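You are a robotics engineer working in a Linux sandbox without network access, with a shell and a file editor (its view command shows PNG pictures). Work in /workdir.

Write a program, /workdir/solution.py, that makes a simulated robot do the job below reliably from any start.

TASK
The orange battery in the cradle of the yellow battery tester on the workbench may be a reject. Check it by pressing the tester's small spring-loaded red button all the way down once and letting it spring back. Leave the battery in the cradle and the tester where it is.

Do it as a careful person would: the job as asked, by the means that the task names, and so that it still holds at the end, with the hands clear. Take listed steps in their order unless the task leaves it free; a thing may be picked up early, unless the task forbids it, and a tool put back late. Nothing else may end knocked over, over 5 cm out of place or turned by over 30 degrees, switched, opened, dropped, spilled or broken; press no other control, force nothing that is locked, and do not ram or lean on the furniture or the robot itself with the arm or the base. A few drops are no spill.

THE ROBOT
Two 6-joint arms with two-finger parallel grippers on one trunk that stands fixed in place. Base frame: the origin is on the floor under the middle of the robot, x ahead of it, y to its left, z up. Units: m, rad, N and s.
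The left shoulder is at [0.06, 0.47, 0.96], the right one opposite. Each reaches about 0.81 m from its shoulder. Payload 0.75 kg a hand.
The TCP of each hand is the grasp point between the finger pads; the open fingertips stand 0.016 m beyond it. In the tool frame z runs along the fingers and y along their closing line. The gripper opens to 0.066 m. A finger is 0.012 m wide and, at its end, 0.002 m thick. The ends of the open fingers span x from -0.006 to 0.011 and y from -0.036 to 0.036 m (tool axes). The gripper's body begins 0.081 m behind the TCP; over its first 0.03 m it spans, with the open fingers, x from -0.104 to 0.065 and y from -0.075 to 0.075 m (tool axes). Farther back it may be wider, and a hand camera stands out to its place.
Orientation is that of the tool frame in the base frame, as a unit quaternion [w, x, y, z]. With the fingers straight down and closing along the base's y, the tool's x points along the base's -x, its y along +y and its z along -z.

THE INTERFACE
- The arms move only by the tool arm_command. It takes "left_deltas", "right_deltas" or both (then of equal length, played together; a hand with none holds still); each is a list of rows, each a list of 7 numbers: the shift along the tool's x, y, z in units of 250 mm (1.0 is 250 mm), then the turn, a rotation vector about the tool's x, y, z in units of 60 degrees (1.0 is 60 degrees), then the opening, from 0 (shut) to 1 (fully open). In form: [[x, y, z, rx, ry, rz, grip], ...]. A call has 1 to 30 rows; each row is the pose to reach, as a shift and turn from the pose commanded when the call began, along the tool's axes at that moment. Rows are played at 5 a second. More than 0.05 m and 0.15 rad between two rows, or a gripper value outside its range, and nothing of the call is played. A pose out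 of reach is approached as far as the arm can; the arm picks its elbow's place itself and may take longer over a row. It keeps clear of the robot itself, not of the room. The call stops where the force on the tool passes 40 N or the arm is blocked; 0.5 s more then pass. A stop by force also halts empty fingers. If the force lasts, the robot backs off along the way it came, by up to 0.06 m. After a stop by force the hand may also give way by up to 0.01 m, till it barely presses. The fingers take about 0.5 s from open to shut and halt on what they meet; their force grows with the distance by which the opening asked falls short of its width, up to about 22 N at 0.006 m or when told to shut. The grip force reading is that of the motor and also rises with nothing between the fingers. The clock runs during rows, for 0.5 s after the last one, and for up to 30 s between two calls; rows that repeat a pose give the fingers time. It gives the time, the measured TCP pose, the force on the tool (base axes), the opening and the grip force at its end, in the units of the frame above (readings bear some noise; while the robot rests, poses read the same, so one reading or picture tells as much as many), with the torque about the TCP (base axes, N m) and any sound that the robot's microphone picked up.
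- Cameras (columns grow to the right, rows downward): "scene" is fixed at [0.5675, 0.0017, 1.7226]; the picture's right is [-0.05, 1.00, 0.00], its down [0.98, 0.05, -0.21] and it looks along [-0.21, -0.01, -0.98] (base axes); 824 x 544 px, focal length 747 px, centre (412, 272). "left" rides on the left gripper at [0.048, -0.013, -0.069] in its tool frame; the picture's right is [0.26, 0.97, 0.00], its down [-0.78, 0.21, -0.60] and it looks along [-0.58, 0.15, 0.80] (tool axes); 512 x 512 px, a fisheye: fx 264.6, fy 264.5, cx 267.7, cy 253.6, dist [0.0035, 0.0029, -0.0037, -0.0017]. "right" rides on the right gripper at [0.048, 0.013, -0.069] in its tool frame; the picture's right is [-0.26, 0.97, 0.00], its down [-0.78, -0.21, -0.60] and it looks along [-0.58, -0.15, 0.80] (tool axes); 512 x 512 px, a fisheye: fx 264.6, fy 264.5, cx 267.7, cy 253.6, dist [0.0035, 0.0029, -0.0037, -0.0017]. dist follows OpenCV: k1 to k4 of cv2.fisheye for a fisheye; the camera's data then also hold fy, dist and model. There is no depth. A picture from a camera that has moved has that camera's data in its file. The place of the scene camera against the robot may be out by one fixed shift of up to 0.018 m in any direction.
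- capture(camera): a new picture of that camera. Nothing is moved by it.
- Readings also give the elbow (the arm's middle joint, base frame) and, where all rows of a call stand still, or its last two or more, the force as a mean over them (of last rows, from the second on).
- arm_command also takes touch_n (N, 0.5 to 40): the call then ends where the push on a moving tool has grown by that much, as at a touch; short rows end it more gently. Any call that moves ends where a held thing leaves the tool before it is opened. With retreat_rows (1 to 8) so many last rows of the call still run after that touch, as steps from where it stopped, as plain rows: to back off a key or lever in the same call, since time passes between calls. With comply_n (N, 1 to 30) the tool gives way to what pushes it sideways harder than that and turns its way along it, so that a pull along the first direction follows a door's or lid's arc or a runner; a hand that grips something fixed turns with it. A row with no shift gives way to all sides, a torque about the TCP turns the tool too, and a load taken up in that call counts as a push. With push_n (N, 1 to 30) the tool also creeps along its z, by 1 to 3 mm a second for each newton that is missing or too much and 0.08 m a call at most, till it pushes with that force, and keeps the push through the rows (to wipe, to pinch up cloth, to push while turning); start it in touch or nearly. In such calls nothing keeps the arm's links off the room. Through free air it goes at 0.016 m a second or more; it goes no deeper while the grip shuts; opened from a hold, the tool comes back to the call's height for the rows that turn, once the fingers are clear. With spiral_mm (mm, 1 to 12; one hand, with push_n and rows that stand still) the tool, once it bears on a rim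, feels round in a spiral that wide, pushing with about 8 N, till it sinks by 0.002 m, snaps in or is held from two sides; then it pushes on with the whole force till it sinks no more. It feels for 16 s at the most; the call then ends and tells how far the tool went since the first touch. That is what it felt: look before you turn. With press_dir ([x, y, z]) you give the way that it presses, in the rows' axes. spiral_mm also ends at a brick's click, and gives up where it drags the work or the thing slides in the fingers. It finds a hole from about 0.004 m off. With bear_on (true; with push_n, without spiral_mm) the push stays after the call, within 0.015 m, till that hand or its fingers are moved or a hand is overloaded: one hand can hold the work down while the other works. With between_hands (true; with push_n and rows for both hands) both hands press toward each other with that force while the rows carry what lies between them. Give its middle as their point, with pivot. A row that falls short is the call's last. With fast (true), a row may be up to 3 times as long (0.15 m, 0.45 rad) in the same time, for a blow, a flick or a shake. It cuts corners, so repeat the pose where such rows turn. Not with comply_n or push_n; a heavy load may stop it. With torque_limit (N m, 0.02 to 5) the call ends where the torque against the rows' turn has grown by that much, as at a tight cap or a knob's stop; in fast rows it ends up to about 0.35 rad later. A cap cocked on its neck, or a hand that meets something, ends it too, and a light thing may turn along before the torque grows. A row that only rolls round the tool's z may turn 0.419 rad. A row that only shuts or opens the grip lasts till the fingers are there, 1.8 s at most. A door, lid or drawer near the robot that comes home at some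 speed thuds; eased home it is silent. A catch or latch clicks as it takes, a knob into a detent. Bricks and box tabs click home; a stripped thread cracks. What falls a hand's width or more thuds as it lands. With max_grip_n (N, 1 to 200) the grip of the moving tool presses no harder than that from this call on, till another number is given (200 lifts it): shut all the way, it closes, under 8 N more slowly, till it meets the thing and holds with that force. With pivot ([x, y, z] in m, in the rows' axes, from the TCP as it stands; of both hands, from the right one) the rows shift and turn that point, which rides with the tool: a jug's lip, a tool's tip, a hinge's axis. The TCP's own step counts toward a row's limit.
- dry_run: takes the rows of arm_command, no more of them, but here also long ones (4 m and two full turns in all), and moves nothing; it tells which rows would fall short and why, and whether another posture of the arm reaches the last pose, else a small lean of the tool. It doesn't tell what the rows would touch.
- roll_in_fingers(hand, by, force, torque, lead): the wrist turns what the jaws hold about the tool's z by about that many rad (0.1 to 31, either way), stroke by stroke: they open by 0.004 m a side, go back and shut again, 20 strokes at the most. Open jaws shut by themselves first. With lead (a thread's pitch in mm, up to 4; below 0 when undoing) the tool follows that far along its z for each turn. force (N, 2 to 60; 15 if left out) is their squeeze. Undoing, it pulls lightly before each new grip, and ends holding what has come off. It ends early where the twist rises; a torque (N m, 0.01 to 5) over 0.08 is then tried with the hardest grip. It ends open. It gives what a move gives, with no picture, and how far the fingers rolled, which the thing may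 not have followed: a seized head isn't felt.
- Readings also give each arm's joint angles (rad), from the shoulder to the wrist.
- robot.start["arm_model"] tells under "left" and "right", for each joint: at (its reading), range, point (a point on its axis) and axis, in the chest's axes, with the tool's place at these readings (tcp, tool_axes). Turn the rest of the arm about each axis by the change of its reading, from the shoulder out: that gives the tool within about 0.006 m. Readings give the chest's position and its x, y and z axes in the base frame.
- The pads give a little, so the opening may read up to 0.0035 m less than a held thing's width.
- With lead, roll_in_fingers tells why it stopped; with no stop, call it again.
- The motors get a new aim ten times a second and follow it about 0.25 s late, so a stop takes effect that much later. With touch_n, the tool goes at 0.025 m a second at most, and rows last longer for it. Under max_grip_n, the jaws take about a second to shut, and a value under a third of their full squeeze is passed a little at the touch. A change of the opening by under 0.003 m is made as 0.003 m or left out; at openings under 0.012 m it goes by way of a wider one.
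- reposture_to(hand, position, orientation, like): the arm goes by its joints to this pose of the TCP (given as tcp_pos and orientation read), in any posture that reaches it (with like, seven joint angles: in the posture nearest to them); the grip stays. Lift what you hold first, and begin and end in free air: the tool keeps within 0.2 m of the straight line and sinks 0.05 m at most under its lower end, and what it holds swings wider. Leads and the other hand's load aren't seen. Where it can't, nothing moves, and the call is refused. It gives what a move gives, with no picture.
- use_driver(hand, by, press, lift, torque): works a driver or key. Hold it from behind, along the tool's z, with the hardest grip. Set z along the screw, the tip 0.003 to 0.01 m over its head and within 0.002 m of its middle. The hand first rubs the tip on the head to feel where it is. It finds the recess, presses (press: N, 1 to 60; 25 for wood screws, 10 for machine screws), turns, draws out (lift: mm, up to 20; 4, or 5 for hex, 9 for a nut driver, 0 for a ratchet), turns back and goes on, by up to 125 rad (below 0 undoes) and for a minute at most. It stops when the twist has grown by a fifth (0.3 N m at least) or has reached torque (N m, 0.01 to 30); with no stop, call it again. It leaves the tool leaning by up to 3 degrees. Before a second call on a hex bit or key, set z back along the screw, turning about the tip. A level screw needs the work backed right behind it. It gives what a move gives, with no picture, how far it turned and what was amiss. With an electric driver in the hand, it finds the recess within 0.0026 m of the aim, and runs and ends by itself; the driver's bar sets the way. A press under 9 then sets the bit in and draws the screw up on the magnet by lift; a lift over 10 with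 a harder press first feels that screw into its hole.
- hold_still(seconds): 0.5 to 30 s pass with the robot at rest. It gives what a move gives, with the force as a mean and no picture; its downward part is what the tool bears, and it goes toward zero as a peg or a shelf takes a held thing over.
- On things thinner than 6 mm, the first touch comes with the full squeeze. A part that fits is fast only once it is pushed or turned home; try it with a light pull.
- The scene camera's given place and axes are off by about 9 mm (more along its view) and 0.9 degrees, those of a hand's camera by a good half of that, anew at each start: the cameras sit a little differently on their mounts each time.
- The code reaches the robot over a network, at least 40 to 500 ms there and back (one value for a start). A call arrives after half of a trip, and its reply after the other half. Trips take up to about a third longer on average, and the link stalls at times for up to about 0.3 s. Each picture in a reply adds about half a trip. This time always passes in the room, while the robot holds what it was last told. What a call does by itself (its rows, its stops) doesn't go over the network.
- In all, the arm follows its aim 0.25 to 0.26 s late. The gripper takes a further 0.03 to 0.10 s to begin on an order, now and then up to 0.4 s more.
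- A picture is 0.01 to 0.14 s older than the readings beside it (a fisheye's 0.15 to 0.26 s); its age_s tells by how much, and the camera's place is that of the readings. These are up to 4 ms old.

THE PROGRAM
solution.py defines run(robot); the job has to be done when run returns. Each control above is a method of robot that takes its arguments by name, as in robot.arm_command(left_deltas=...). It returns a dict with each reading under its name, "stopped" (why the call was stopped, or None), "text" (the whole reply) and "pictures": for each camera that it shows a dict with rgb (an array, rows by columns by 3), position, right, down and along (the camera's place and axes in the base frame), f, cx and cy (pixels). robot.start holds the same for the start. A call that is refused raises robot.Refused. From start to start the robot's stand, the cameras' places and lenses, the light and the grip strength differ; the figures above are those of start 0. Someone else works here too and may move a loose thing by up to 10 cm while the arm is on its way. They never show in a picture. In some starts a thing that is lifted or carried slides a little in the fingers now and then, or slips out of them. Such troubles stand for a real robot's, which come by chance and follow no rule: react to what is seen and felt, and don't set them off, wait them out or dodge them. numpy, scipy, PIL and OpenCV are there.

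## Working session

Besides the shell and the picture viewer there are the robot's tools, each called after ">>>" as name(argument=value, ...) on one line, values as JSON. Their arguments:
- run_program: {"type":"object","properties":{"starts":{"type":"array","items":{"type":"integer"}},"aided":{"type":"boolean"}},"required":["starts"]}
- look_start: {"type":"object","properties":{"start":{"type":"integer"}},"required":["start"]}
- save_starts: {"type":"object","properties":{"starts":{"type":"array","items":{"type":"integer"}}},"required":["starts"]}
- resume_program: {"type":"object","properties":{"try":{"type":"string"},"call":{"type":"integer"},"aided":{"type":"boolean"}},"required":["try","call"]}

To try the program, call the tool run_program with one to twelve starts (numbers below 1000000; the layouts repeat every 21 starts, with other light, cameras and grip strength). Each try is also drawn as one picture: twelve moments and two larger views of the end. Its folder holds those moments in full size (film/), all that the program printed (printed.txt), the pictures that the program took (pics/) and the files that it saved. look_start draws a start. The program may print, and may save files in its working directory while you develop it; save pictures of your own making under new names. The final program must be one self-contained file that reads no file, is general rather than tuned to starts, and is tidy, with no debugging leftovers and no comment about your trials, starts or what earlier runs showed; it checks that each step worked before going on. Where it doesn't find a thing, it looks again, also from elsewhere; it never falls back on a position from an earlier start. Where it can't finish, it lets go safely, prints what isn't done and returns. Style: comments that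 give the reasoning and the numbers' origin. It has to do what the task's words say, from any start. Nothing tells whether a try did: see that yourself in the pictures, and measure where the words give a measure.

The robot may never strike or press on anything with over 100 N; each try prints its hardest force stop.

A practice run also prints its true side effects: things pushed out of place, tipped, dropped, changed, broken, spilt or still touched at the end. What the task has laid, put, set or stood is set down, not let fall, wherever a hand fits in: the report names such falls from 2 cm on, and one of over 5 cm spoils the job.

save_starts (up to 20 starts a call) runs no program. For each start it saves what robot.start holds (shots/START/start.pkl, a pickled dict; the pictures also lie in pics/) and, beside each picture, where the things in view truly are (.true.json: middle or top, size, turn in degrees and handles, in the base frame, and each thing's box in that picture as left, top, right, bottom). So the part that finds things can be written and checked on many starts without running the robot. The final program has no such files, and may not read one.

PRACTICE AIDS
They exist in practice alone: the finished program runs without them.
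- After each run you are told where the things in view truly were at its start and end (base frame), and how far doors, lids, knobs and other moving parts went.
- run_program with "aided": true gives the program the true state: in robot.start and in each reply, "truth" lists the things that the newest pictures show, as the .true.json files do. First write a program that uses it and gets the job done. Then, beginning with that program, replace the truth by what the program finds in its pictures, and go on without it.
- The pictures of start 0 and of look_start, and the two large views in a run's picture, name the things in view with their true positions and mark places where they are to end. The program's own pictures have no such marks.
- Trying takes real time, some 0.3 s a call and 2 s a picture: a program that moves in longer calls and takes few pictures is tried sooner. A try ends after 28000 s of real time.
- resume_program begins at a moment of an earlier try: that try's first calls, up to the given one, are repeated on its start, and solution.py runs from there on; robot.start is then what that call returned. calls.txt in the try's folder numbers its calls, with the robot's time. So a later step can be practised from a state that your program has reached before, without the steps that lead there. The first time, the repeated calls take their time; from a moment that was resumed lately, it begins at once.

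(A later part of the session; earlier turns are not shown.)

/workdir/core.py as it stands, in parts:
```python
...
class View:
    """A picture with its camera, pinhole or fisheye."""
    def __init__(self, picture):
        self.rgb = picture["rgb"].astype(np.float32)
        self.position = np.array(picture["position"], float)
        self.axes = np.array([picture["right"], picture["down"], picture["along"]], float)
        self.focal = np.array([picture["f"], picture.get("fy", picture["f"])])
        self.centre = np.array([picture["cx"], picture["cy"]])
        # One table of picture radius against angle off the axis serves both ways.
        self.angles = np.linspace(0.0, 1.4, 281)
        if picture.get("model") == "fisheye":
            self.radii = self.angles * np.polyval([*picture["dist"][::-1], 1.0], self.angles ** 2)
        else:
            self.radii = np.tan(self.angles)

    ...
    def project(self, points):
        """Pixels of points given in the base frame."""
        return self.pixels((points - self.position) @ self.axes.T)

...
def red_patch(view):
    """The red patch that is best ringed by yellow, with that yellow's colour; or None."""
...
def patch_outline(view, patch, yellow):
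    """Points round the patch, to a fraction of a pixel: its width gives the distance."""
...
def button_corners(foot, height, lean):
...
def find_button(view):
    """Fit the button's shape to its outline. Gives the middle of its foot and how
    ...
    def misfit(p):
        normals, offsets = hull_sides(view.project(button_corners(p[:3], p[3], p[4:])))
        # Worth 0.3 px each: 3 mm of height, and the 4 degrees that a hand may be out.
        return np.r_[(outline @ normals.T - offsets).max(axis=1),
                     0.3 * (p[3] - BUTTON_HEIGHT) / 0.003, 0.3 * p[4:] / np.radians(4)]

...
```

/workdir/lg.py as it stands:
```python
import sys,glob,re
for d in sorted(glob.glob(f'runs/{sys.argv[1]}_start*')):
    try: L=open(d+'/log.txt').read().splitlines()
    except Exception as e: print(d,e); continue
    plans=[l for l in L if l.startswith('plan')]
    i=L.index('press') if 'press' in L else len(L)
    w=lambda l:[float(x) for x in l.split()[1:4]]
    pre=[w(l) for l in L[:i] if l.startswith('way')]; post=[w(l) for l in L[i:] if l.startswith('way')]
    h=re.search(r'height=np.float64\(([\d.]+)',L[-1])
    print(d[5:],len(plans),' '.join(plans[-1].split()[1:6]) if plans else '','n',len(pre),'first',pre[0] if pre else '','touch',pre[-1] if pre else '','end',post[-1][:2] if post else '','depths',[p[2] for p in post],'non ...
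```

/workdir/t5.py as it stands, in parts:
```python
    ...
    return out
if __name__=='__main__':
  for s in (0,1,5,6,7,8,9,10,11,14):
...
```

>>> run_program(starts=[100,101,102,103,104,105,106,107,108,109,110,111])

```text
start 100: the program ran to its end; ended at 49 s after 54 calls; force stops 0; side effects: none; picture: runs/006_start100/film.png
truly, at the start (base frame, m): battery test button middle [0.639, -0.027, 0.933], slid to -0.0 (shut 0.0, open 0.005); vice handle middle [0.37, 0.28, 0.975], turned to 0.0 degrees (shut 0.0, open 360.0); vice jaw middle [0.473, 0.28, 0.974], slid to 0.0 (shut 0.0, open 0.043); rechargeable battery middle [0.505, -0.1, 0.907], turned -180.0 degrees; rechargeable battery middle [0.505, -0.16, 0.907], turned -180.0 degrees; rechargeable battery middle [0.505, -0.22, 0.907], turned -180.0 degrees; rechargeable battery middle [0.637, 0.025, 0.936], turned 90.0 degrees; charger switch middle [0.654, -0.247, 0.943], turned to -0.0 degrees (shut 0.0, open 50.0); battery tester middle [0.655, 0.01, 0.95], turned -90.0 degrees
truly, at the end (base frame, m): battery test button middle [0.639, -0.027, 0.933], slid to -0.0 (shut 0.0, open 0.005); vice handle middle [0.37, 0.28, 0.975], turned to 0.0 degrees (shut 0.0, open 360.0); vice jaw middle [0.473, 0.28, 0.974], slid to 0.0 (shut 0.0, open 0.043); rechargeable battery middle [0.505, -0.1, 0.907], turned -180.0 degrees; rechargeable battery middle [0.505, -0.16, 0.907], turned -180.0 degrees; rechargeable battery middle [0.505, -0.22, 0.907], turned -180.0 degrees; rechargeable battery middle [0.637, 0.025, 0.936], turned 90.0 degrees; charger switch middle [0.654, -0.247, 0.943], turned to -0.0 degrees (shut 0.0, open 50.0); battery tester middle [0.655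, 0.01, 0.95], turned -90.0 degrees
truly, parts that move: battery test button slides from 0 (shut) to 5 (open) mm: -0 at the start, -0 to 5 on the way, -0 at the end; vice handle turns from 0 (shut) to 360 (open) degrees: 0 at the start, 0 to 0 on the way, 0 at the end; vice jaw slides from 0 (shut) to 43 (open) mm: 0 at the start, 0 to 0 on the way, 0 at the end; charger switch turns from 0 (shut) to 50 (open) degrees: -0 at the start, -0 to -0 on the way, -0 at the end; driver drawer slides from 0 (shut) to 330 (open) mm: 0 at the start, 0 to 0 on the way, 0 at the end; wrench drawer slides from 0 (shut) to 330 (open) mm: 0 at the start, 0 to 0 on the way, 0 at the end; radio tuning knob turns from 0 (shut) to 270 (open) degrees: 0 at the start, 0 to 0 on the way, 0 at the end; radio volume knob turns from 0 (shut) to 270 (open) degrees: 0 at the start, 0 to 0 on the way, 0 at the end
Done: the button went down to its stop once and sprang back.

start 101: the program ran to its end; ended at 46 s after 53 calls; force stops 0; side effects: none; picture: runs/006_start101/film.png
truly, at the start (base frame, m): battery test button middle [0.589, -0.027, 0.933], slid to -0.0 (shut 0.0, open 0.005); vice handle middle [0.32, 0.28, 0.975], turned to 0.0 degrees (shut 0.0, open 360.0); vice jaw middle [0.423, 0.28, 0.974], slid to 0.0 (shut 0.0, open 0.043); rechargeable battery middle [0.455, -0.1, 0.907], turned -180.0 degrees; rechargeable battery middle [0.455, -0.16, 0.907], turned -180.0 degrees; rechargeable battery middle [0.455, -0.22, 0.907], turned -180.0 degrees; rechargeable battery middle [0.587, 0.025, 0.936], turned 90.0 degrees; battery tester middle [0.605, 0.01, 0.95], turned -90.0 degrees; charger switch middle [0.604, -0.247, 0.943], turned to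 -0.0 degrees (shut 0.0, open 50.0); battery charger middle [0.63, -0.2, 0.932], turned -90.0 degrees; driver drawer middle [0.574, 0.093, 0.777], slid to 0.0 (shut 0.0, open 0.33)
truly, at the end (base frame, m): battery test button middle [0.589, -0.027, 0.933], slid to -0.0 (shut 0.0, open 0.005); vice handle middle [0.32, 0.28, 0.975], turned to 0.0 degrees (shut 0.0, open 360.0); vice jaw middle [0.423, 0.28, 0.974], slid to 0.0 (shut 0.0, open 0.043); rechargeable battery middle [0.455, -0.1, 0.907], turned -180.0 degrees; rechargeable battery middle [0.455, -0.16, 0.907], turned -180.0 degrees; rechargeable battery middle [0.455, -0.22, 0.907], turned -180.0 degrees; rechargeable battery middle [0.587, 0.025, 0.936], turned 90.0 degrees; battery tester middle [0.605, 0.01, 0.95], turned -90.0 degrees; charger switch middle [0.604, -0.247, 0.943], turned to -0.0 degrees (shut 0.0, open 50.0); battery charger middle [0.63, -0.2, 0.932], turned -90.0 degrees; driver drawer middle [0.574, 0.093, 0.777], slid to 0.0 (shut 0.0, open 0.33)
truly, parts that move: battery test button slides from 0 (shut) to 5 (open) mm: -0 at the start, -0 to 5 on the way, -0 at the end; vice handle turns from 0 (shut) to 360 (open) degrees: 0 at the start, 0 to 0 on the way, 0 at the end; vice jaw slides from 0 (shut) to 43 (open) mm: 0 at the start, 0 to 0 on the way, 0 at the end; charger switch turns from 0 (shut) to 50 (open) degrees: -0 at the start, -0 to -0 on the way, -0 at the end; driver drawer slides from 0 (shut) to 330 (open) mm: 0 at the start, 0 to 0 on the way, 0 at the end; wrench drawer slides from 0 (shut) to 330 (open) mm: 0 at the start, 0 to 0 on the way, 0 at the end; radio tuning knob turns from 0 (shut) to 270 (open) degrees: 0 at the start, 0 to 0 on the way,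 0 at the end; radio volume knob turns from 0 (shut) to 270 (open) degrees: 0 at the start, 0 to 0 on the way, 0 at the end
Done: the button went down to its stop once and sprang back.

start 102: the program ran to its end; ended at 52 s after 49 calls; force stops 0; side effects: none; picture: runs/006_start102/film.png
truly, at the start (base frame, m): battery test button middle [0.639, -0.027, 0.933], slid to -0.0 (shut 0.0, open 0.005); vice handle middle [0.37, 0.28, 0.975], turned to 0.0 degrees (shut 0.0, open 360.0); vice jaw middle [0.473, 0.28, 0.974], slid to 0.0 (shut 0.0, open 0.043); rechargeable battery middle [0.505, -0.1, 0.907], turned -180.0 degrees; rechargeable battery middle [0.505, -0.16, 0.907], turned -180.0 degrees; rechargeable battery middle [0.505, -0.22, 0.907], turned -180.0 degrees; rechargeable battery middle [0.637, 0.025, 0.936], turned 90.0 degrees; charger switch middle [0.654, -0.247, 0.943], turned to -0.0 degrees (shut 0.0, open 50.0); battery tester middle [0.655, 0.01, 0.95], turned -90.0 degrees
truly, at the end (base frame, m): battery test button middle [0.639, -0.027, 0.933], slid to -0.0 (shut 0.0, open 0.005); vice handle middle [0.37, 0.28, 0.975], turned to 0.0 degrees (shut 0.0, open 360.0); vice jaw middle [0.473, 0.28, 0.974], slid to 0.0 (shut 0.0, open 0.043); rechargeable battery middle [0.505, -0.1, 0.907], turned -180.0 degrees; rechargeable battery middle [0.505, -0.16, 0.907], turned -180.0 degrees; rechargeable battery middle [0.505, -0.22, 0.907], turned -180.0 degrees; rechargeable battery middle [0.637, 0.025, 0.936], turned 90.0 degrees; charger switch middle [0.654, -0.247, 0.943], turned to -0.0 degrees (shut 0.0, open 50.0); battery tester middle [0.655, 0.01, 0.95], turned -90.0 degrees
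truly, parts that move: battery test button slides from 0 (shut) to 5 (open) mm: -0 at the start, -0 to 5 on the way, -0 at the end; vice handle turns from 0 (shut) to 360 (open) degrees: 0 at the start, 0 to 0 on the way, 0 at the end; vice jaw slides from 0 (shut) to 43 (open) mm: 0 at the start, 0 to 0 on the way, 0 at the end; charger switch turns from 0 (shut) to 50 (open) degrees: -0 at the start, -0 to -0 on the way, -0 at the end; driver drawer slides from 0 (shut) to 330 (open) mm: 0 at the start, 0 to 0 on the way, 0 at the end; wrench drawer slides from 0 (shut) to 330 (open) mm: 0 at the start, 0 to 0 on the way, 0 at the end; radio tuning knob turns from 0 (shut) to 270 (open) degrees: 0 at the start, 0 to 0 on the way, 0 at the end; radio volume knob turns from 0 (shut) to 270 (open) degrees: 0 at the start, 0 to 0 on the way, 0 at the end
Done: the button went down to its stop once and sprang back.

start 103: the program ran to its end; ended at 56 s after 49 calls; force stops 0; side effects: none; picture: runs/006_start103/film.png
truly, at the start (base frame, m): battery test button middle [0.589, -0.027, 0.933], slid to -0.0 (shut 0.0, open 0.005); vice handle middle [0.32, 0.28, 0.975], turned to 0.0 degrees (shut 0.0, open 360.0); rechargeable battery middle [0.455, -0.16, 0.907], turned -180.0 degrees; rechargeable battery middle [0.455, -0.22, 0.907], turned -180.0 degrees; rechargeable battery middle [0.455, -0.1, 0.907], turned -180.0 degrees; vice jaw middle [0.423, 0.28, 0.974], slid to 0.0 (shut 0.0, open 0.043); charger switch middle [0.604, -0.247, 0.943], turned to -0.0 degrees (shut 0.0, open 50.0); rechargeable battery middle [0.587, 0.025, 0.936], turned 90.0 degrees; battery charger middle [0.63, -0.2, 0.932], turned -90.0 degrees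; battery tester middle [0.605, 0.01, 0.95], turned -90.0 degrees; sanding block middle [0.475, -0.47, 0.915], turned -180.0 degrees; driver drawer middle [0.574, 0.093, 0.777], slid to 0.0 (shut 0.0, open 0.33)
truly, at the end (base frame, m): battery test button middle [0.589, -0.027, 0.933], slid to -0.0 (shut 0.0, open 0.005); vice handle middle [0.32, 0.28, 0.975], turned to 0.0 degrees (shut 0.0, open 360.0); rechargeable battery middle [0.455, -0.16, 0.907], turned -180.0 degrees; rechargeable battery middle [0.455, -0.22, 0.907], turned -180.0 degrees; rechargeable battery middle [0.455, -0.1, 0.907], turned -180.0 degrees; vice jaw middle [0.423, 0.28, 0.974], slid to 0.0 (shut 0.0, open 0.043); charger switch middle [0.604, -0.247, 0.943], turned to -0.0 degrees (shut 0.0, open 50.0); rechargeable battery middle [0.587, 0.025, 0.936], turned 90.0 degrees; battery charger middle [0.63, -0.2, 0.932], turned -90.0 degrees; battery tester middle [0.605, 0.01, 0.95], turned -90.0 degrees; sanding block middle [0.475, -0.47, 0.915], turned -180.0 degrees; driver drawer middle [0.574, 0.093, 0.777], slid to 0.0 (shut 0.0, open 0.33)
truly, parts that move: battery test button slides from 0 (shut) to 5 (open) mm: -0 at the start, -0 to 5 on the way, -0 at the end; vice handle turns from 0 (shut) to 360 (open) degrees: 0 at the start, 0 to 0 on the way, 0 at the end; vice jaw slides from 0 (shut) to 43 (open) mm: 0 at the start, 0 to 0 on the way, 0 at the end; charger switch turns from 0 (shut) to 50 (open) degrees: -0 at the start, -0 to -0 on the way, -0 at the end; driver drawer slides from 0 (shut) to 330 (open) mm: 0 at the start, 0 to 0 on the way, 0 at the end; wrench drawer slides from 0 (shut) to 330 (open) mm: 0 at the start, 0 to 0 on the way, 0 at the end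; radio tuning knob turns from 0 (shut) to 270 (open) degrees: 0 at the start, 0 to 0 on the way, 0 at the end; radio volume knob turns from 0 (shut) to 270 (open) degrees: 0 at the start, 0 to 0 on the way, 0 at the end
Done: the button went down to its stop once and sprang back.

start 104: the program ran to its end; ended at 56 s after 49 calls; force stops 0; side effects: none; picture: runs/006_start104/film.png
truly, at the start (base frame, m): battery test button middle [0.639, -0.027, 0.933], slid to -0.0 (shut 0.0, open 0.005); vice handle middle [0.37, 0.28, 0.975], turned to 0.0 degrees (shut 0.0, open 360.0); vice jaw middle [0.473, 0.28, 0.974], slid to 0.0 (shut 0.0, open 0.043); rechargeable battery middle [0.505, -0.1, 0.907], turned -180.0 degrees; rechargeable battery middle [0.505, -0.16, 0.907], turned -180.0 degrees; rechargeable battery middle [0.505, -0.22, 0.907], turned -180.0 degrees; rechargeable battery middle [0.637, 0.025, 0.936], turned 90.0 degrees; charger switch middle [0.654, -0.247, 0.943], turned to -0.0 degrees (shut 0.0, open 50.0); battery tester middle [0.655, 0.01, 0.95], turned -90.0 degrees
truly, at the end (base frame, m): battery test button middle [0.639, -0.027, 0.933], slid to -0.0 (shut 0.0, open 0.005); vice handle middle [0.37, 0.28, 0.975], turned to 0.0 degrees (shut 0.0, open 360.0); vice jaw middle [0.473, 0.28, 0.974], slid to 0.0 (shut 0.0, open 0.043); rechargeable battery middle [0.505, -0.1, 0.907], turned -180.0 degrees; rechargeable battery middle [0.505, -0.16, 0.907], turned -180.0 degrees; rechargeable battery middle [0.505, -0.22, 0.907], turned -180.0 degrees; rechargeable battery middle [0.637, 0.025, 0.936], turned 90.0 degrees; battery tester middle [0.655, 0.01, 0.95], turned -90.0 degrees
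truly, parts that move: battery test button slides from 0 (shut) to 5 (open) mm: -0 at the start, -0 to 5 on the way, -0 at the end; vice handle turns from 0 (shut) to 360 (open) degrees: 0 at the start, 0 to 0 on the way, 0 at the end; vice jaw slides from 0 (shut) to 43 (open) mm: 0 at the start, 0 to 0 on the way, 0 at the end; charger switch turns from 0 (shut) to 50 (open) degrees: -0 at the start, -0 to -0 on the way, -0 at the end; driver drawer slides from 0 (shut) to 330 (open) mm: 0 at the start, 0 to 0 on the way, 0 at the end; radio tuning knob turns from 0 (shut) to 270 (open) degrees: 0 at the start, 0 to 0 on the way, 0 at the end; radio volume knob turns from 0 (shut) to 270 (open) degrees: 0 at the start, 0 to 0 on the way, 0 at the end; wrench drawer slides from 0 (shut) to 330 (open) mm: 0 at the start, 0 to 0 on the way, 0 at the end
Done: the button went down to its stop once and sprang back.

start 105: the program ran to its end; ended at 48 s after 53 calls; force stops 0; side effects: none; picture: runs/006_start105/film.png
truly, at the start (base frame, m): battery test button middle [0.589, -0.077, 0.933], slid to -0.0 (shut 0.0, open 0.005); vice handle middle [0.32, 0.23, 0.975], turned to 0.0 degrees (shut 0.0, open 360.0); rechargeable battery middle [0.455, -0.15, 0.907], turned -180.0 degrees; rechargeable battery middle [0.455, -0.21, 0.907], turned -180.0 degrees; rechargeable battery middle [0.455, -0.27, 0.907], turned -180.0 degrees; vice jaw middle [0.423, 0.23, 0.974], slid to 0.0 (shut 0.0, open 0.043); rechargeable battery middle [0.587, -0.025, 0.936], turned 90.0 degrees; charger switch middle [0.604, -0.297, 0.943], turned to -0.0 degrees (shut 0.0, open 50.0); battery tester middle [0.605, -0.04, 0.95], turned -90.0 degrees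; battery charger middle [0.63, -0.25, 0.932], turned -90.0 degrees; sanding block middle [0.475, -0.52, 0.915], turned -180.0 degrees
truly, at the end (base frame, m): battery test button middle [0.59, -0.077, 0.933], slid to -0.0 (shut 0.0, open 0.005); vice handle middle [0.32, 0.23, 0.975], turned to 0.0 degrees (shut 0.0, open 360.0); rechargeable battery middle [0.455, -0.15, 0.907], turned -180.0 degrees; rechargeable battery middle [0.455, -0.21, 0.907], turned -180.0 degrees; rechargeable battery middle [0.455, -0.27, 0.907], turned -180.0 degrees; vice jaw middle [0.423, 0.23, 0.974], slid to 0.0 (shut 0.0, open 0.043); rechargeable battery middle [0.588, -0.025, 0.936], turned 90.0 degrees; charger switch middle [0.604, -0.297, 0.943], turned to -0.0 degrees (shut 0.0, open 50.0); battery tester middle [0.606, -0.04, 0.95], turned -90.0 degrees; battery charger middle [0.63, -0.25, 0.932], turned -90.0 degrees; sanding block middle [0.475, -0.52, 0.915], turned -180.0 degrees
truly, parts that move: battery test button slides from 0 (shut) to 5 (open) mm: -0 at the start, -0 to 5 on the way, -0 at the end; vice handle turns from 0 (shut) to 360 (open) degrees: 0 at the start, 0 to 0 on the way, 0 at the end; vice jaw slides from 0 (shut) to 43 (open) mm: 0 at the start, 0 to 0 on the way, 0 at the end; charger switch turns from 0 (shut) to 50 (open) degrees: -0 at the start, -0 to -0 on the way, -0 at the end; driver drawer slides from 0 (shut) to 330 (open) mm: 0 at the start, 0 to 0 on the way, 0 at the end; radio tuning knob turns from 0 (shut) to 270 (open) degrees: 0 at the start, 0 to 0 on the way, 0 at the end; radio volume knob turns from 0 (shut) to 270 (open) degrees: 0 at the start, 0 to 0 on the way, 0 at the end; wrench drawer slides from 0 (shut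) to 330 (open) mm: 0 at the start, 0 to 0 on the way, 0 at the end
Done: the button went down to its stop once and sprang back.

start 106: the program ran to its end; ended at 44 s after 47 calls; force stops 0; side effects: none; picture: runs/006_start106/film.png
truly, at the start (base frame, m): battery test button middle [0.589, -0.027, 0.933], slid to -0.0 (shut 0.0, open 0.005); vice handle middle [0.32, 0.28, 0.975], turned to 0.0 degrees (shut 0.0, open 360.0); vice jaw middle [0.423, 0.28, 0.974], slid to 0.0 (shut 0.0, open 0.043); rechargeable battery middle [0.455, -0.1, 0.907], turned -180.0 degrees; rechargeable battery middle [0.455, -0.16, 0.907], turned -180.0 degrees; rechargeable battery middle [0.455, -0.22, 0.907], turned -180.0 degrees; rechargeable battery middle [0.587, 0.025, 0.936], turned 90.0 degrees; battery tester middle [0.605, 0.01, 0.95], turned -90.0 degrees; charger switch middle [0.604, -0.247, 0.943], turned to -0.0 degrees (shut 0.0, open 50.0); battery charger middle [0.63, -0.2, 0.932], turned -90.0 degrees; driver drawer middle [0.574, 0.093, 0.777], slid to 0.0 (shut 0.0, open 0.33); sanding block middle [0.475, -0.47, 0.915], turned -180.0 degrees
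truly, at the end (base frame, m): battery test button middle [0.589, -0.027, 0.933], slid to -0.0 (shut 0.0, open 0.005); vice handle middle [0.32, 0.28, 0.975], turned to 0.0 degrees (shut 0.0, open 360.0); vice jaw middle [0.423, 0.28, 0.974], slid to 0.0 (shut 0.0, open 0.043); rechargeable battery middle [0.455, -0.1, 0.907], turned -180.0 degrees; rechargeable battery middle [0.455, -0.16, 0.907], turned -180.0 degrees; rechargeable battery middle [0.455, -0.22, 0.907], turned -180.0 degrees; rechargeable battery middle [0.587, 0.025, 0.936], turned 90.0 degrees; battery tester middle [0.605, 0.01, 0.95], turned -90.0 degrees; charger switch middle [0.604, -0.247, 0.943], turned to -0.0 degrees (shut 0.0, open 50.0); battery charger middle [0.63, -0.2, 0.932], turned -90.0 degrees; driver drawer middle [0.574, 0.093, 0.777], slid to 0.0 (shut 0.0, open 0.33); sanding block middle [0.475, -0.47, 0.915], turned -180.0 degrees
truly, parts that move: battery test button slides from 0 (shut) to 5 (open) mm: -0 at the start, -0 to 5 on the way, -0 at the end; vice handle turns from 0 (shut) to 360 (open) degrees: 0 at the start, 0 to 0 on the way, 0 at the end; vice jaw slides from 0 (shut) to 43 (open) mm: 0 at the start, 0 to 0 on the way, 0 at the end; charger switch turns from 0 (shut) to 50 (open) degrees: -0 at the start, -0 to -0 on the way, -0 at the end; driver drawer slides from 0 (shut) to 330 (open) mm: 0 at the start, 0 to 0 on the way, 0 at the end; wrench drawer slides from 0 (shut) to 330 (open) mm: 0 at the start, 0 to 0 on the way, 0 at the end; radio tuning knob turns from 0 (shut) to 270 (open) degrees: 0 at the start, 0 to 0 on the way, 0 at the end; radio volume knob turns from 0 (shut) to 270 (open) degrees: 0 at the start, 0 to 0 on the way, 0 at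 the end
Done: the button went down to its stop once and sprang back.

start 107: the program ran to its end; ended at 50 s after 55 calls; force stops 0; side effects: none; picture: runs/006_start107/film.png
truly, at the start (base frame, m): battery test button middle [0.639, -0.027, 0.933], slid to -0.0 (shut 0.0, open 0.005); vice handle middle [0.37, 0.28, 0.975], turned to 0.0 degrees (shut 0.0, open 360.0); vice jaw middle [0.473, 0.28, 0.974], slid to 0.0 (shut 0.0, open 0.043); rechargeable battery middle [0.505, -0.16, 0.907], turned -180.0 degrees; rechargeable battery middle [0.505, -0.22, 0.907], turned -180.0 degrees; rechargeable battery middle [0.505, -0.1, 0.907], turned -180.0 degrees; charger switch middle [0.654, -0.247, 0.943], turned to -0.0 degrees (shut 0.0, open 50.0); rechargeable battery middle [0.637, 0.025, 0.936], turned 90.0 degrees; sanding block middle [0.525, -0.47, 0.915], turned -180.0 degrees; battery charger middle [0.68, -0.2, 0.932], turned -90.0 degrees; battery tester middle [0.655, 0.01, 0.95], turned -90.0 degrees
truly, at the end (base frame, m): battery test button middle [0.639, -0.027, 0.933], slid to -0.0 (shut 0.0, open 0.005); vice handle middle [0.37, 0.28, 0.975], turned to 0.0 degrees (shut 0.0, open 360.0); vice jaw middle [0.473, 0.28, 0.974], slid to 0.0 (shut 0.0, open 0.043); rechargeable battery middle [0.505, -0.16, 0.907], turned -180.0 degrees; rechargeable battery middle [0.505, -0.22, 0.907], turned -180.0 degrees; rechargeable battery middle [0.505, -0.1, 0.907], turned -180.0 degrees; charger switch middle [0.654, -0.247, 0.943], turned to -0.0 degrees (shut 0.0, open 50.0); rechargeable battery middle [0.637, 0.025, 0.936], turned 90.0 degrees; sanding block middle [0.525, -0.47, 0.915], turned -180.0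 degrees; battery charger middle [0.68, -0.2, 0.932], turned -90.0 degrees; battery tester middle [0.655, 0.01, 0.95], turned -90.0 degrees
truly, parts that move: battery test button slides from 0 (shut) to 5 (open) mm: -0 at the start, -0 to 5 on the way, -0 at the end; vice handle turns from 0 (shut) to 360 (open) degrees: 0 at the start, 0 to 0 on the way, 0 at the end; vice jaw slides from 0 (shut) to 43 (open) mm: 0 at the start, 0 to 0 on the way, 0 at the end; charger switch turns from 0 (shut) to 50 (open) degrees: -0 at the start, -0 to -0 on the way, -0 at the end; driver drawer slides from 0 (shut) to 330 (open) mm: 0 at the start, 0 to 0 on the way, 0 at the end; wrench drawer slides from 0 (shut) to 330 (open) mm: 0 at the start, 0 to 0 on the way, 0 at the end; radio tuning knob turns from 0 (shut) to 270 (open) degrees: 0 at the start, 0 to 0 on the way, 0 at the end; radio volume knob turns from 0 (shut) to 270 (open) degrees: 0 at the start, 0 to 0 on the way, 0 at the end
Done: the button went down to its stop once and sprang back.

start 108: the program ran to its end; ended at 53 s after 52 calls; force stops 0; side effects: none; picture: runs/006_start108/film.png
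truly, at the start (base frame, m): battery test button middle [0.589, -0.077, 0.933], slid to -0.0 (shut 0.0, open 0.005); vice handle middle [0.32, 0.23, 0.975], turned to 0.0 degrees (shut 0.0, open 360.0); vice jaw middle [0.423, 0.23, 0.974], slid to 0.0 (shut 0.0, open 0.043); rechargeable battery middle [0.455, -0.15, 0.907], turned -180.0 degrees; rechargeable battery middle [0.455, -0.21, 0.907], turned -180.0 degrees; rechargeable battery middle [0.455, -0.27, 0.907], turned -180.0 degrees; rechargeable battery middle [0.587, -0.025, 0.936], turned 90.0 degrees; battery tester middle [0.605, -0.04, 0.95], turned -90.0 degrees; charger switch middle [0.604, -0.297, 0.943], turned to -0.0 degrees (shut 0.0, open 50.0); driver drawer middle [0.574, 0.043, 0.777], slid to 0.0 (shut 0.0, open 0.33)
truly, at the end (base frame, m): battery test button middle [0.589, -0.077, 0.933], slid to -0.0 (shut 0.0, open 0.005); vice handle middle [0.32, 0.23, 0.975], turned to 0.0 degrees (shut 0.0, open 360.0); vice jaw middle [0.423, 0.23, 0.974], slid to 0.0 (shut 0.0, open 0.043); rechargeable battery middle [0.455, -0.15, 0.907], turned -180.0 degrees; rechargeable battery middle [0.455, -0.21, 0.907], turned -180.0 degrees; rechargeable battery middle [0.455, -0.27, 0.907], turned -180.0 degrees; rechargeable battery middle [0.587, -0.025, 0.936], turned 90.0 degrees; battery tester middle [0.605, -0.04, 0.95], turned -90.0 degrees; driver drawer middle [0.574, 0.043, 0.777], slid to 0.0 (shut 0.0, open 0.33)
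truly, parts that move: battery test button slides from 0 (shut) to 5 (open) mm: -0 at the start, -0 to 5 on the way, -0 at the end; vice handle turns from 0 (shut) to 360 (open) degrees: 0 at the start, 0 to 0 on the way, 0 at the end; vice jaw slides from 0 (shut) to 43 (open) mm: 0 at the start, 0 to 0 on the way, 0 at the end; charger switch turns from 0 (shut) to 50 (open) degrees: -0 at the start, -0 to -0 on the way, -0 at the end; driver drawer slides from 0 (shut) to 330 (open) mm: 0 at the start, 0 to 0 on the way, 0 at the end; wrench drawer slides from 0 (shut) to 330 (open) mm: 0 at the start, 0 to 0 on the way, 0 at the end; radio tuning knob turns from 0 (shut) to 270 (open) degrees: 0 at the start, 0 to 0 on the way, 0 at the end; radio volume knob turns from 0 (shut) to 270 (open) degrees: 0 at the start, 0 to 0 on the way, 0 at the end
Done: the button went down to its stop once and sprang back.

start 109: the program ran to its end; ended at 61 s after 53 calls; force stops 0; side effects: none; picture: runs/006_start109/film.png
truly, at the start (base frame, m): battery test button middle [0.589, -0.027, 0.933], slid to -0.0 (shut 0.0, open 0.005); vice handle middle [0.32, 0.28, 0.975], turned to 0.0 degrees (shut 0.0, open 360.0); rechargeable battery middle [0.455, -0.1, 0.907], turned -180.0 degrees; rechargeable battery middle [0.455, -0.16, 0.907], turned -180.0 degrees; vice jaw middle [0.423, 0.28, 0.974], slid to 0.0 (shut 0.0, open 0.043); rechargeable battery middle [0.455, -0.22, 0.907], turned -180.0 degrees; rechargeable battery middle [0.587, 0.025, 0.936], turned 90.0 degrees; charger switch middle [0.604, -0.247, 0.943], turned to -0.0 degrees (shut 0.0, open 50.0); battery tester middle [0.605, 0.01, 0.95], turned -90.0 degrees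; battery charger middle [0.63, -0.2, 0.932], turned -90.0 degrees; driver drawer middle [0.574, 0.093, 0.777], slid to 0.0 (shut 0.0, open 0.33); sanding block middle [0.475, -0.47, 0.915], turned -180.0 degrees
truly, at the end (base frame, m): battery test button middle [0.589, -0.027, 0.933], slid to -0.0 (shut 0.0, open 0.005); vice handle middle [0.32, 0.28, 0.975], turned to 0.0 degrees (shut 0.0, open 360.0); rechargeable battery middle [0.455, -0.1, 0.907], turned -180.0 degrees; rechargeable battery middle [0.455, -0.16, 0.907], turned -180.0 degrees; vice jaw middle [0.423, 0.28, 0.974], slid to 0.0 (shut 0.0, open 0.043); rechargeable battery middle [0.455, -0.22, 0.907], turned -180.0 degrees; rechargeable battery middle [0.587, 0.025, 0.936], turned 90.0 degrees; charger switch middle [0.604, -0.247, 0.943], turned to -0.0 degrees (shut 0.0, open 50.0); battery tester middle [0.605, 0.01, 0.95], turned -90.0 degrees; battery charger middle [0.63, -0.2, 0.932], turned -90.0 degrees; driver drawer middle [0.574, 0.093, 0.777], slid to 0.0 (shut 0.0, open 0.33); sanding block middle [0.475, -0.47, 0.915], turned -180.0 degrees
truly, parts that move: battery test button slides from 0 (shut) to 5 (open) mm: -0 at the start, -0 to 5 on the way, -0 at the end; vice handle turns from 0 (shut) to 360 (open) degrees: 0 at the start, 0 to 0 on the way, 0 at the end; vice jaw slides from 0 (shut) to 43 (open) mm: 0 at the start, 0 to 0 on the way, 0 at the end; charger switch turns from 0 (shut) to 50 (open) degrees: -0 at the start, -0 to -0 on the way, -0 at the end; driver drawer slides from 0 (shut) to 330 (open) mm: 0 at the start, 0 to 0 on the way, 0 at the end; wrench drawer slides from 0 (shut) to 330 (open) mm: 0 at the start, 0 to 0 on the way, 0 at the end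; radio tuning knob turns from 0 (shut) to 270 (open) degrees: 0 at the start, 0 to 0 on the way, 0 at the end; radio volume knob turns from 0 (shut) to 270 (open) degrees: 0 at the start, 0 to 0 on the way, 0 at the end
Done: the button went down to its stop once and sprang back.

start 110: the program ran to its end; ended at 46 s after 47 calls; force stops 0; side effects: none; picture: runs/006_start110/film.png
truly, at the start (base frame, m): battery test button middle [0.639, -0.027, 0.933], slid to -0.0 (shut 0.0, open 0.005); vice handle middle [0.37, 0.28, 0.975], turned to 0.0 degrees (shut 0.0, open 360.0); vice jaw middle [0.473, 0.28, 0.974], slid to 0.0 (shut 0.0, open 0.043); rechargeable battery middle [0.505, -0.1, 0.907], turned -180.0 degrees; rechargeable battery middle [0.505, -0.16, 0.907], turned -180.0 degrees; rechargeable battery middle [0.505, -0.22, 0.907], turned -180.0 degrees; rechargeable battery middle [0.637, 0.025, 0.936], turned 90.0 degrees; battery tester middle [0.655, 0.01, 0.95], turned -90.0 degrees; charger switch middle [0.654, -0.247, 0.943], turned to -0.0 degrees (shut 0.0, open 50.0)
truly, at the end (base frame, m): battery test button middle [0.639, -0.027, 0.933], slid to -0.0 (shut 0.0, open 0.005); vice handle middle [0.37, 0.28, 0.975], turned to 0.0 degrees (shut 0.0, open 360.0); vice jaw middle [0.473, 0.28, 0.974], slid to 0.0 (shut 0.0, open 0.043); rechargeable battery middle [0.505, -0.1, 0.907], turned -180.0 degrees; rechargeable battery middle [0.505, -0.16, 0.907], turned -180.0 degrees; rechargeable battery middle [0.505, -0.22, 0.907], turned -180.0 degrees; rechargeable battery middle [0.637, 0.025, 0.936], turned 90.0 degrees; battery tester middle [0.655, 0.01, 0.95], turned -90.0 degrees; charger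 switch middle [0.654, -0.247, 0.943], turned to -0.0 degrees (shut 0.0, open 50.0)
truly, parts that move: battery test button slides from 0 (shut) to 5 (open) mm: -0 at the start, -0 to 5 on the way, -0 at the end; vice handle turns from 0 (shut) to 360 (open) degrees: 0 at the start, 0 to 0 on the way, 0 at the end; vice jaw slides from 0 (shut) to 43 (open) mm: 0 at the start, 0 to 0 on the way, 0 at the end; charger switch turns from 0 (shut) to 50 (open) degrees: -0 at the start, -0 to -0 on the way, -0 at the end; driver drawer slides from 0 (shut) to 330 (open) mm: 0 at the start, 0 to 0 on the way, 0 at the end; wrench drawer slides from 0 (shut) to 330 (open) mm: 0 at the start, 0 to 0 on the way, 0 at the end; radio tuning knob turns from 0 (shut) to 270 (open) degrees: 0 at the start, 0 to 0 on the way, 0 at the end; radio volume knob turns from 0 (shut) to 270 (open) degrees: 0 at the start, 0 to 0 on the way, 0 at the end
Done: the button went down to its stop once and sprang back.

start 111: the program ran to its end; ended at 55 s after 51 calls; force stops 0; side effects: none; picture: runs/006_start111/film.png
truly, at the start (base frame, m): battery test button middle [0.589, -0.077, 0.933], slid to -0.0 (shut 0.0, open 0.005); vice handle middle [0.32, 0.23, 0.975], turned to 0.0 degrees (shut 0.0, open 360.0); vice jaw middle [0.423, 0.23, 0.974], slid to 0.0 (shut 0.0, open 0.043); rechargeable battery middle [0.455, -0.21, 0.907], turned -180.0 degrees; rechargeable battery middle [0.455, -0.15, 0.907], turned -180.0 degrees; rechargeable battery middle [0.455, -0.27, 0.907], turned -180.0 degrees; rechargeable battery middle [0.587, -0.025, 0.936], turned 90.0 degrees; charger switch middle [0.604, -0.297, 0.943], turned to -0.0 degrees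 (shut 0.0, open 50.0); battery tester middle [0.605, -0.04, 0.95], turned -90.0 degrees; battery charger middle [0.63, -0.25, 0.932], turned -90.0 degrees; sanding block middle [0.475, -0.52, 0.915], turned -180.0 degrees; driver drawer middle [0.574, 0.043, 0.777], slid to 0.0 (shut 0.0, open 0.33)
truly, at the end (base frame, m): battery test button middle [0.589, -0.077, 0.933], slid to -0.0 (shut 0.0, open 0.005); vice handle middle [0.32, 0.23, 0.975], turned to 0.0 degrees (shut 0.0, open 360.0); vice jaw middle [0.423, 0.23, 0.974], slid to 0.0 (shut 0.0, open 0.043); rechargeable battery middle [0.455, -0.21, 0.907], turned -180.0 degrees; rechargeable battery middle [0.455, -0.15, 0.907], turned -180.0 degrees; rechargeable battery middle [0.455, -0.27, 0.907], turned -180.0 degrees; rechargeable battery middle [0.587, -0.025, 0.936], turned 90.0 degrees; charger switch middle [0.604, -0.297, 0.943], turned to -0.0 degrees (shut 0.0, open 50.0); battery tester middle [0.605, -0.04, 0.95], turned -90.0 degrees; battery charger middle [0.63, -0.25, 0.932], turned -90.0 degrees; sanding block middle [0.475, -0.52, 0.915], turned -180.0 degrees; driver drawer middle [0.574, 0.043, 0.777], slid to 0.0 (shut 0.0, open 0.33)
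truly, parts that move: battery test button slides from 0 (shut) to 5 (open) mm: -0 at the start, -0 to 5 on the way, -0 at the end; vice handle turns from 0 (shut) to 360 (open) degrees: 0 at the start, 0 to 0 on the way, 0 at the end; vice jaw slides from 0 (shut) to 43 (open) mm: 0 at the start, 0 to 0 on the way, 0 at the end; charger switch turns from 0 (shut) to 50 (open) degrees: -0 at the start, -0 to -0 on the way, -0 at the end; driver drawer slides from 0 (shut) to 330 (open) mm: 0 at the start, 0 to 0 on the way, 0 at the end; wrench drawer slides from 0 (shut) to 330 (open) mm: 0 at the start, 0 to 0 on the way, 0 at the end; radio tuning knob turns from 0 (shut) to 270 (open) degrees: 0 at the start, 0 to 0 on the way, 0 at the end; radio volume knob turns from 0 (shut) to 270 (open) degrees: 0 at the start, 0 to 0 on the way, 0 at the end
Done: the button went down to its stop once and sprang back.
```

```bash
cd /workdir && python3 lg.py 006
```

```text
006_start100 2 right lean 55 bearing 37 n 10 first [68.0, 5.3, -85.2] touch [0.5, -0.4, -1.6] end [-2.9, -1.2] depths [1.3, 2.4, 3.4, 4.1, 5.5, 6.0, 6.0, 6.4, 6.2, 6.3] none 0 h 14.3 29
006_start101 2 right lean 47 bearing 39 n 9 first [66.0, 4.1, -101.8] touch [0.7, -0.3, -2.4] end [-3.4, -0.1] depths [0.6, 1.1, 2.4, 3.4, 4.3, 5.2, 5.7, 6.2, 6.0, 6.1, 6.0] none 0 h 8.8 24
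006_start102 2 right lean 55 bearing 39 n 9 first [70.9, 2.0, -89.1] touch [1.2, 1.3, 0.3] end [-0.6, 0.3] depths [3.3, 2.9, 2.7, 4.6, 6.0, 5.8, 5.8, 6.1, 5.9] none 0 h 9.2 28
006_start103 2 right lean 48 bearing 41 n 9 first [75.8, -0.4, -100.7] touch [1.0, -1.8, -0.5] end [-3.4, -0.7] depths [0.9, 2.0, 3.7, 5.0, 5.8, 5.8, 5.8, 5.6, 5.8] none 0 h 8.7 25
006_start104 2 right lean 57 bearing 37 n 9 first [59.0, 2.8, -103.9] touch [1.7, -0.2, -0.5] end [2.0, 0.2] depths [0.9, 1.8, 4.1, 4.9, 6.0, 5.6, 5.4, 6.0, 5.9] none 0 h 9.3 26
006_start105 2 right lean 40 bearing 37 n 9 first [74.1, 1.4, -101.5] touch [1.3, -0.5, -0.4] end [0.1, -1.0] depths [1.1, 2.9, 3.3, 5.0, 5.3, 5.3, 5.7, 5.8, 5.8, 5.9, 5.9] none 0 h 8.5 23
006_start106 2 right lean 48 bearing 40 n 9 first [62.1, -5.1, -88.8] touch [1.1, 0.2, -1.0] end [-1.6, -0.2] depths [1.1, 3.1, 4.2, 5.9, 6.1, 5.8, 5.9, 5.9] none 0 h 8.6 26
006_start107 2 right lean 57 bearing 37 n 11 first [67.4, 5.3, -109.2] touch [0.8, 0.3, -2.8] end [-2.4, -0.3] depths [-1.4, 0.9, 2.9, 3.7, 5.1, 5.9, 6.0, 5.8, 6.0, 6.0] none 0 h 9.5 30
006_start108 2 right lean 45 bearing 36 n 9 first [56.0, 2.8, -105.0] touch [0.1, 0.5, -1.8] end [-3.9, 0.6] depths [1.2, 2.1, 3.5, 4.7, 5.9, 6.1, 6.2, 6.4, 6.6, 6.3] none 0 h 8.9 22
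006_start109 2 right lean 50 bearing 41 n 10 first [64.4, -0.3, -84.5] touch [0.6, 0.2, -0.5] end [-3.9, -1.1] depths [1.3, 2.8, 3.1, 4.6, 5.3, 5.9, 5.9, 6.2, 6.1, 6.1] none 0 h 8.5 26
006_start110 2 right lean 56 bearing 37 n 10 first [69.0, -0.8, -92.3] touch [0.2, 1.1, -0.6] end [-0.7, 0.0] depths [2.4, 2.7, 5.4, 5.2, 5.9, 5.5, 5.9] none 0 h 8.7 29
006_start111 2 right lean 44 bearing 36 n 10 first [64.6, -0.1, -89.4] touch [0.6, 0.5, 1.1] end [-3.2, 0.5] depths [1.4, 2.2, 3.6, 4.9, 5.9, 6.0, 5.9, 6.0, 6.0] none 0 h 8.7 26
```

```bash
cd /workdir && cat > t6.py <<'EOF'
import sys,glob,json
from core import *
import core
def load(f):
    d=json.load(open(f[:-4]+'.json')); 
    d=d.get('camera',d) if 'position' not in d else d
    d['rgb']=cv2.imread(f)[...,::-1]; return View(d)
def tile(f,z=6,r=36):
    v=load(f); b=find_button(v); p=red_patch(v); o=patch_outline(v,*p)
    c=o.mean(0).astype(int); x0,y0=c-r
    im=cv2.copyMakeBorder(cv2.imread(f),50,50,50,50,0)[y0+50:y0+50+2*r,x0+50:x0+50+2*r]
    im=cv2.resize(im,None,fx=z,fy=z,interpolation=cv2.INTER_CUBIC)
    for q in o: cv2.circle(im,tuple(((q-[x0,y0]+.5)*z).astype(int)),1,(255,255,0),-1)
    if b:
        P=v.project(button_corners(b.foot,b.height or 0.01,[0,0]))
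        cv2.polylines(im,[cv2.convexHull(((P-[x0,y0]+.5)*z).astype(np.int32))],True,(0,255,0),1)
    cv2.putText(im,f.split('/')[1][-3:]+' '+f.split('/')[-1][:3]+(' h%.1f'%(b.height*1e3) if b and b.height else ''),(5,20),0,0.6,(255,255,255),2)
    return im
if __name__=='__main__':
    G=lambda s:sorted(glob.glob(f'runs/006_start{s}/pics/*right.png'))
    fs=[G(100)[-1],G(100)[4],G(100)[5],G(100)[-2]]+G(102)[-11:-7]+G(110)[-6:-2]
    T=[tile(f) for f in fs]
    cv2.imwrite('m0.png',np.vstack([np.hstack(T[i:i+4]) for i in range(0,12,4)]))
EOF
python3 t6.py
```

```text
(no output)
```

View /workdir/m0.png

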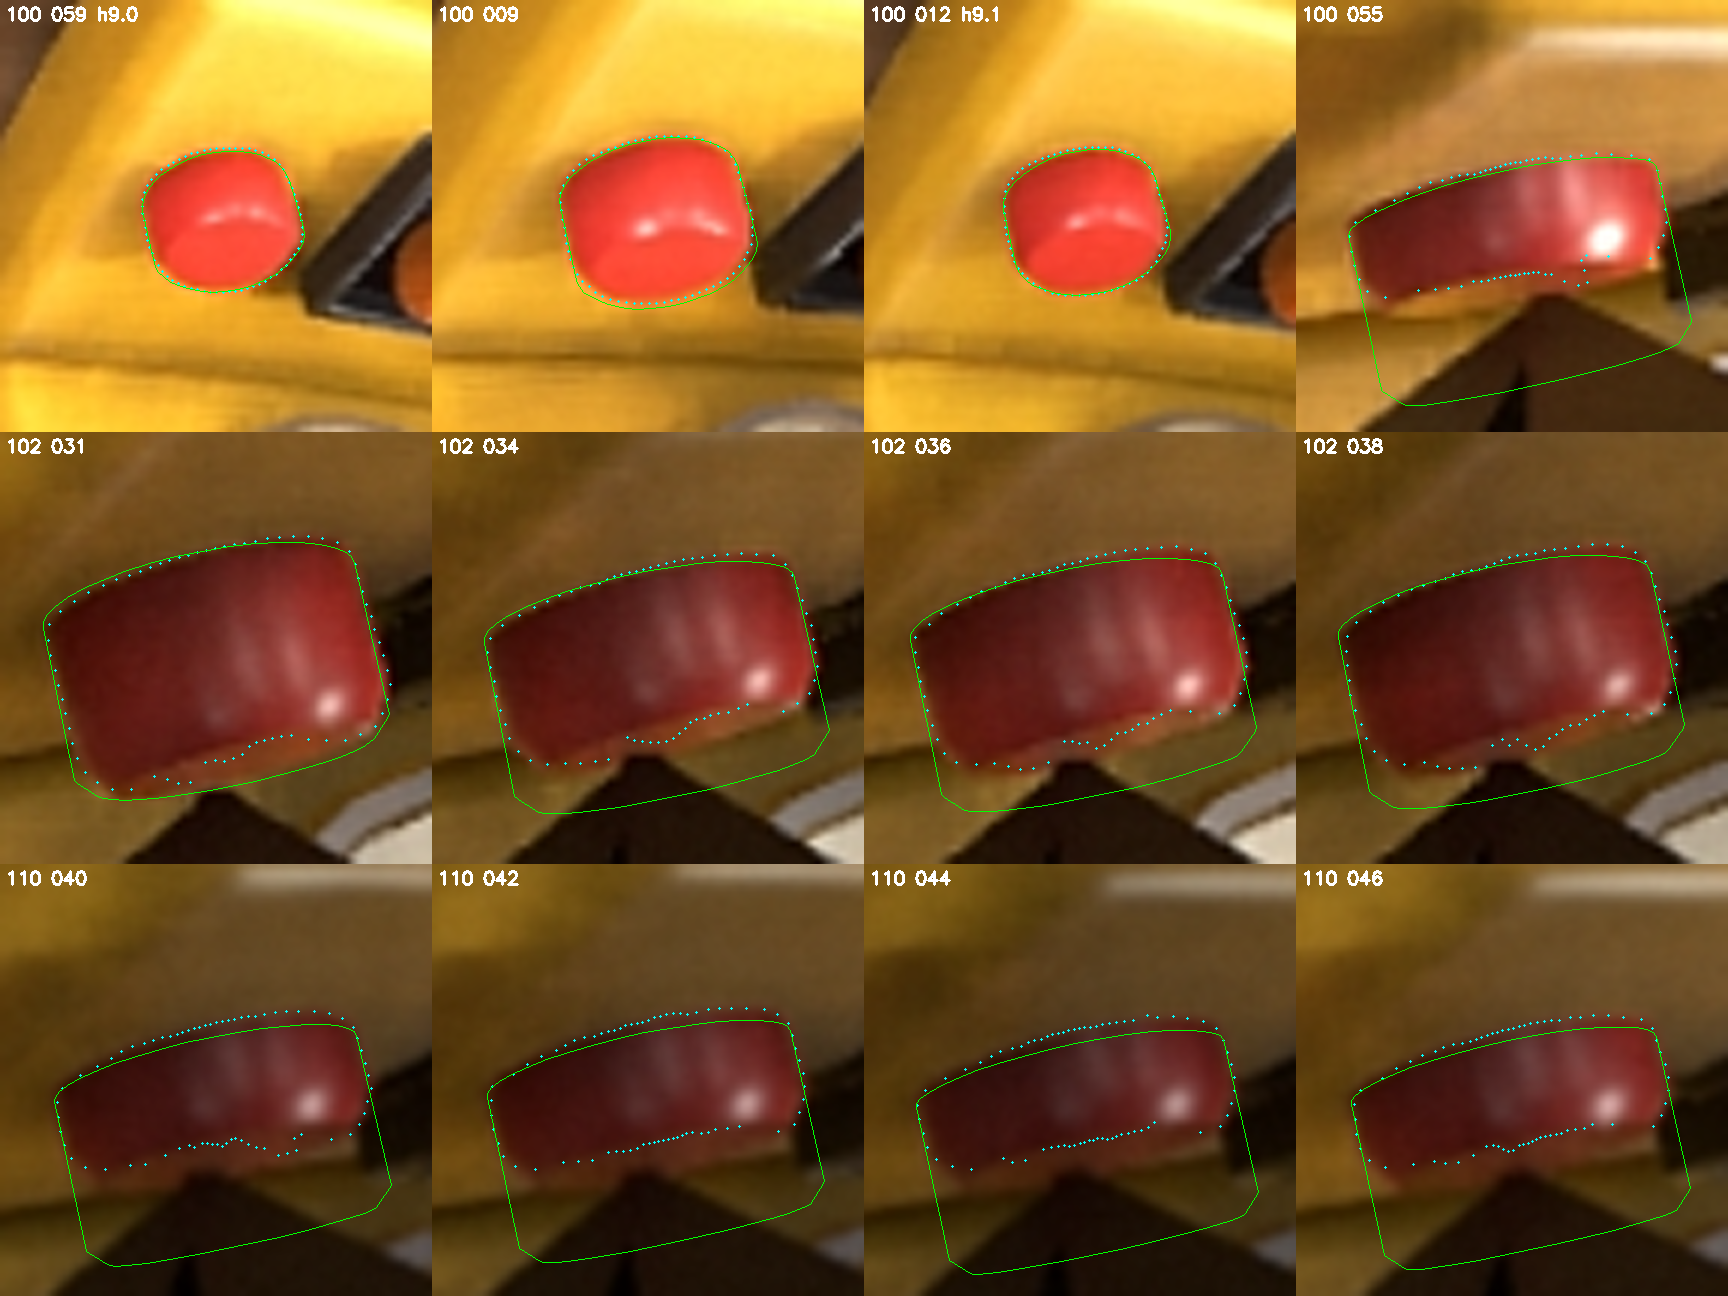

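```bash
cd /workdir && cat > t7.py <<'EOF'
import glob,numpy as np
from t6 import load
src=open('core.py').read()
V={s:[load(f) for f in sorted(glob.glob(f'runs/006_start{s}/pics/*right.png'))] for s in range(100,112)}
np.set_printoptions(precision=2,suppress=True,linewidth=200)
for w in (0.3,1,2,4):
    g={}; exec(src.replace("0.3 * p[4:] / np.radians(4)",f"{w} * p[4:] / np.radians(4)"),g)
    sd=[];none=0;hs=[]
    for s,vs in V.items():
        bs=[g['find_button'](v) for v in vs[4:]]; none+=sum(b is None for b in bs)
        z=np.array([b.foot-v.position for b,v in zip(bs[-5:-1],vs[-5:-1])])*1e3
        sd.append(np.std(np.diff(z,axis=0),axis=0)); hs.append(bs[-1].height*1e3)
    print(w,none,'mean',np.mean(sd,0),'max',np.max(sd,0),np.array(hs))
EOF
python3 t7.py
```

```text
0.3 0 mean [0.52 0.33 0.32] max [2.   1.34 0.62] [9.03 8.85 9.2  8.7  9.31 8.53 8.63 9.47 8.93 8.54 8.72 8.7 ]
1 0 mean [0.53 0.34 0.32] max [2.12 1.41 0.58] [9.5  9.32 9.56 9.78 9.94 9.5  9.58 9.86 9.48 9.76 9.83 9.39]
2 0 mean [0.55 0.35 0.32] max [2.2  1.48 0.59] [ 9.67  9.5   9.79  9.96 10.1   9.64  9.71 10.01  9.61  9.97 10.14  9.8 ]
4 0 mean [0.56 0.36 0.32] max [2.26 1.51 0.58] [ 9.73  9.53  9.87 10.   10.17  9.68  9.75 10.07  9.62 10.02 10.19  9.85]
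```

```bash
cd /workdir && python3 - <<'EOF'
s=open('t7.py').read()
s=s.replace("z=np.array([b.foot-v.position for b,v in zip(bs[-5:-1],vs[-5:-1])])*1e3","z=np.array([v.axes@(b.foot-v.position) for b,v in zip(bs[-5:-1],vs[-5:-1])])@vs[-2].axes*1e3;Z.append(z[-1])")
s=s.replace("sd=[];","sd=[];Z=[];").replace("np.array(hs))","np.mean(Z,0),np.array(hs).mean())")
open('t7.py','w').write(s)
EOF
python3 t7.py
```

```text
0.3 0 mean [0.53 0.34 0.19] max [2.02 1.34 0.48] [ 77.57  44.56 -24.49] 8.884622837612573
1 0 mean [0.54 0.35 0.18] max [2.14 1.41 0.41] [ 77.62  44.6  -24.57] 9.625799084192119
2 0 mean [0.56 0.37 0.18] max [2.22 1.48 0.39] [ 77.69  44.65 -24.66] 9.82404844652183
4 0 mean [0.57 0.37 0.18] max [2.28 1.52 0.41] [ 77.74  44.69 -24.75] 9.87181859269062
```

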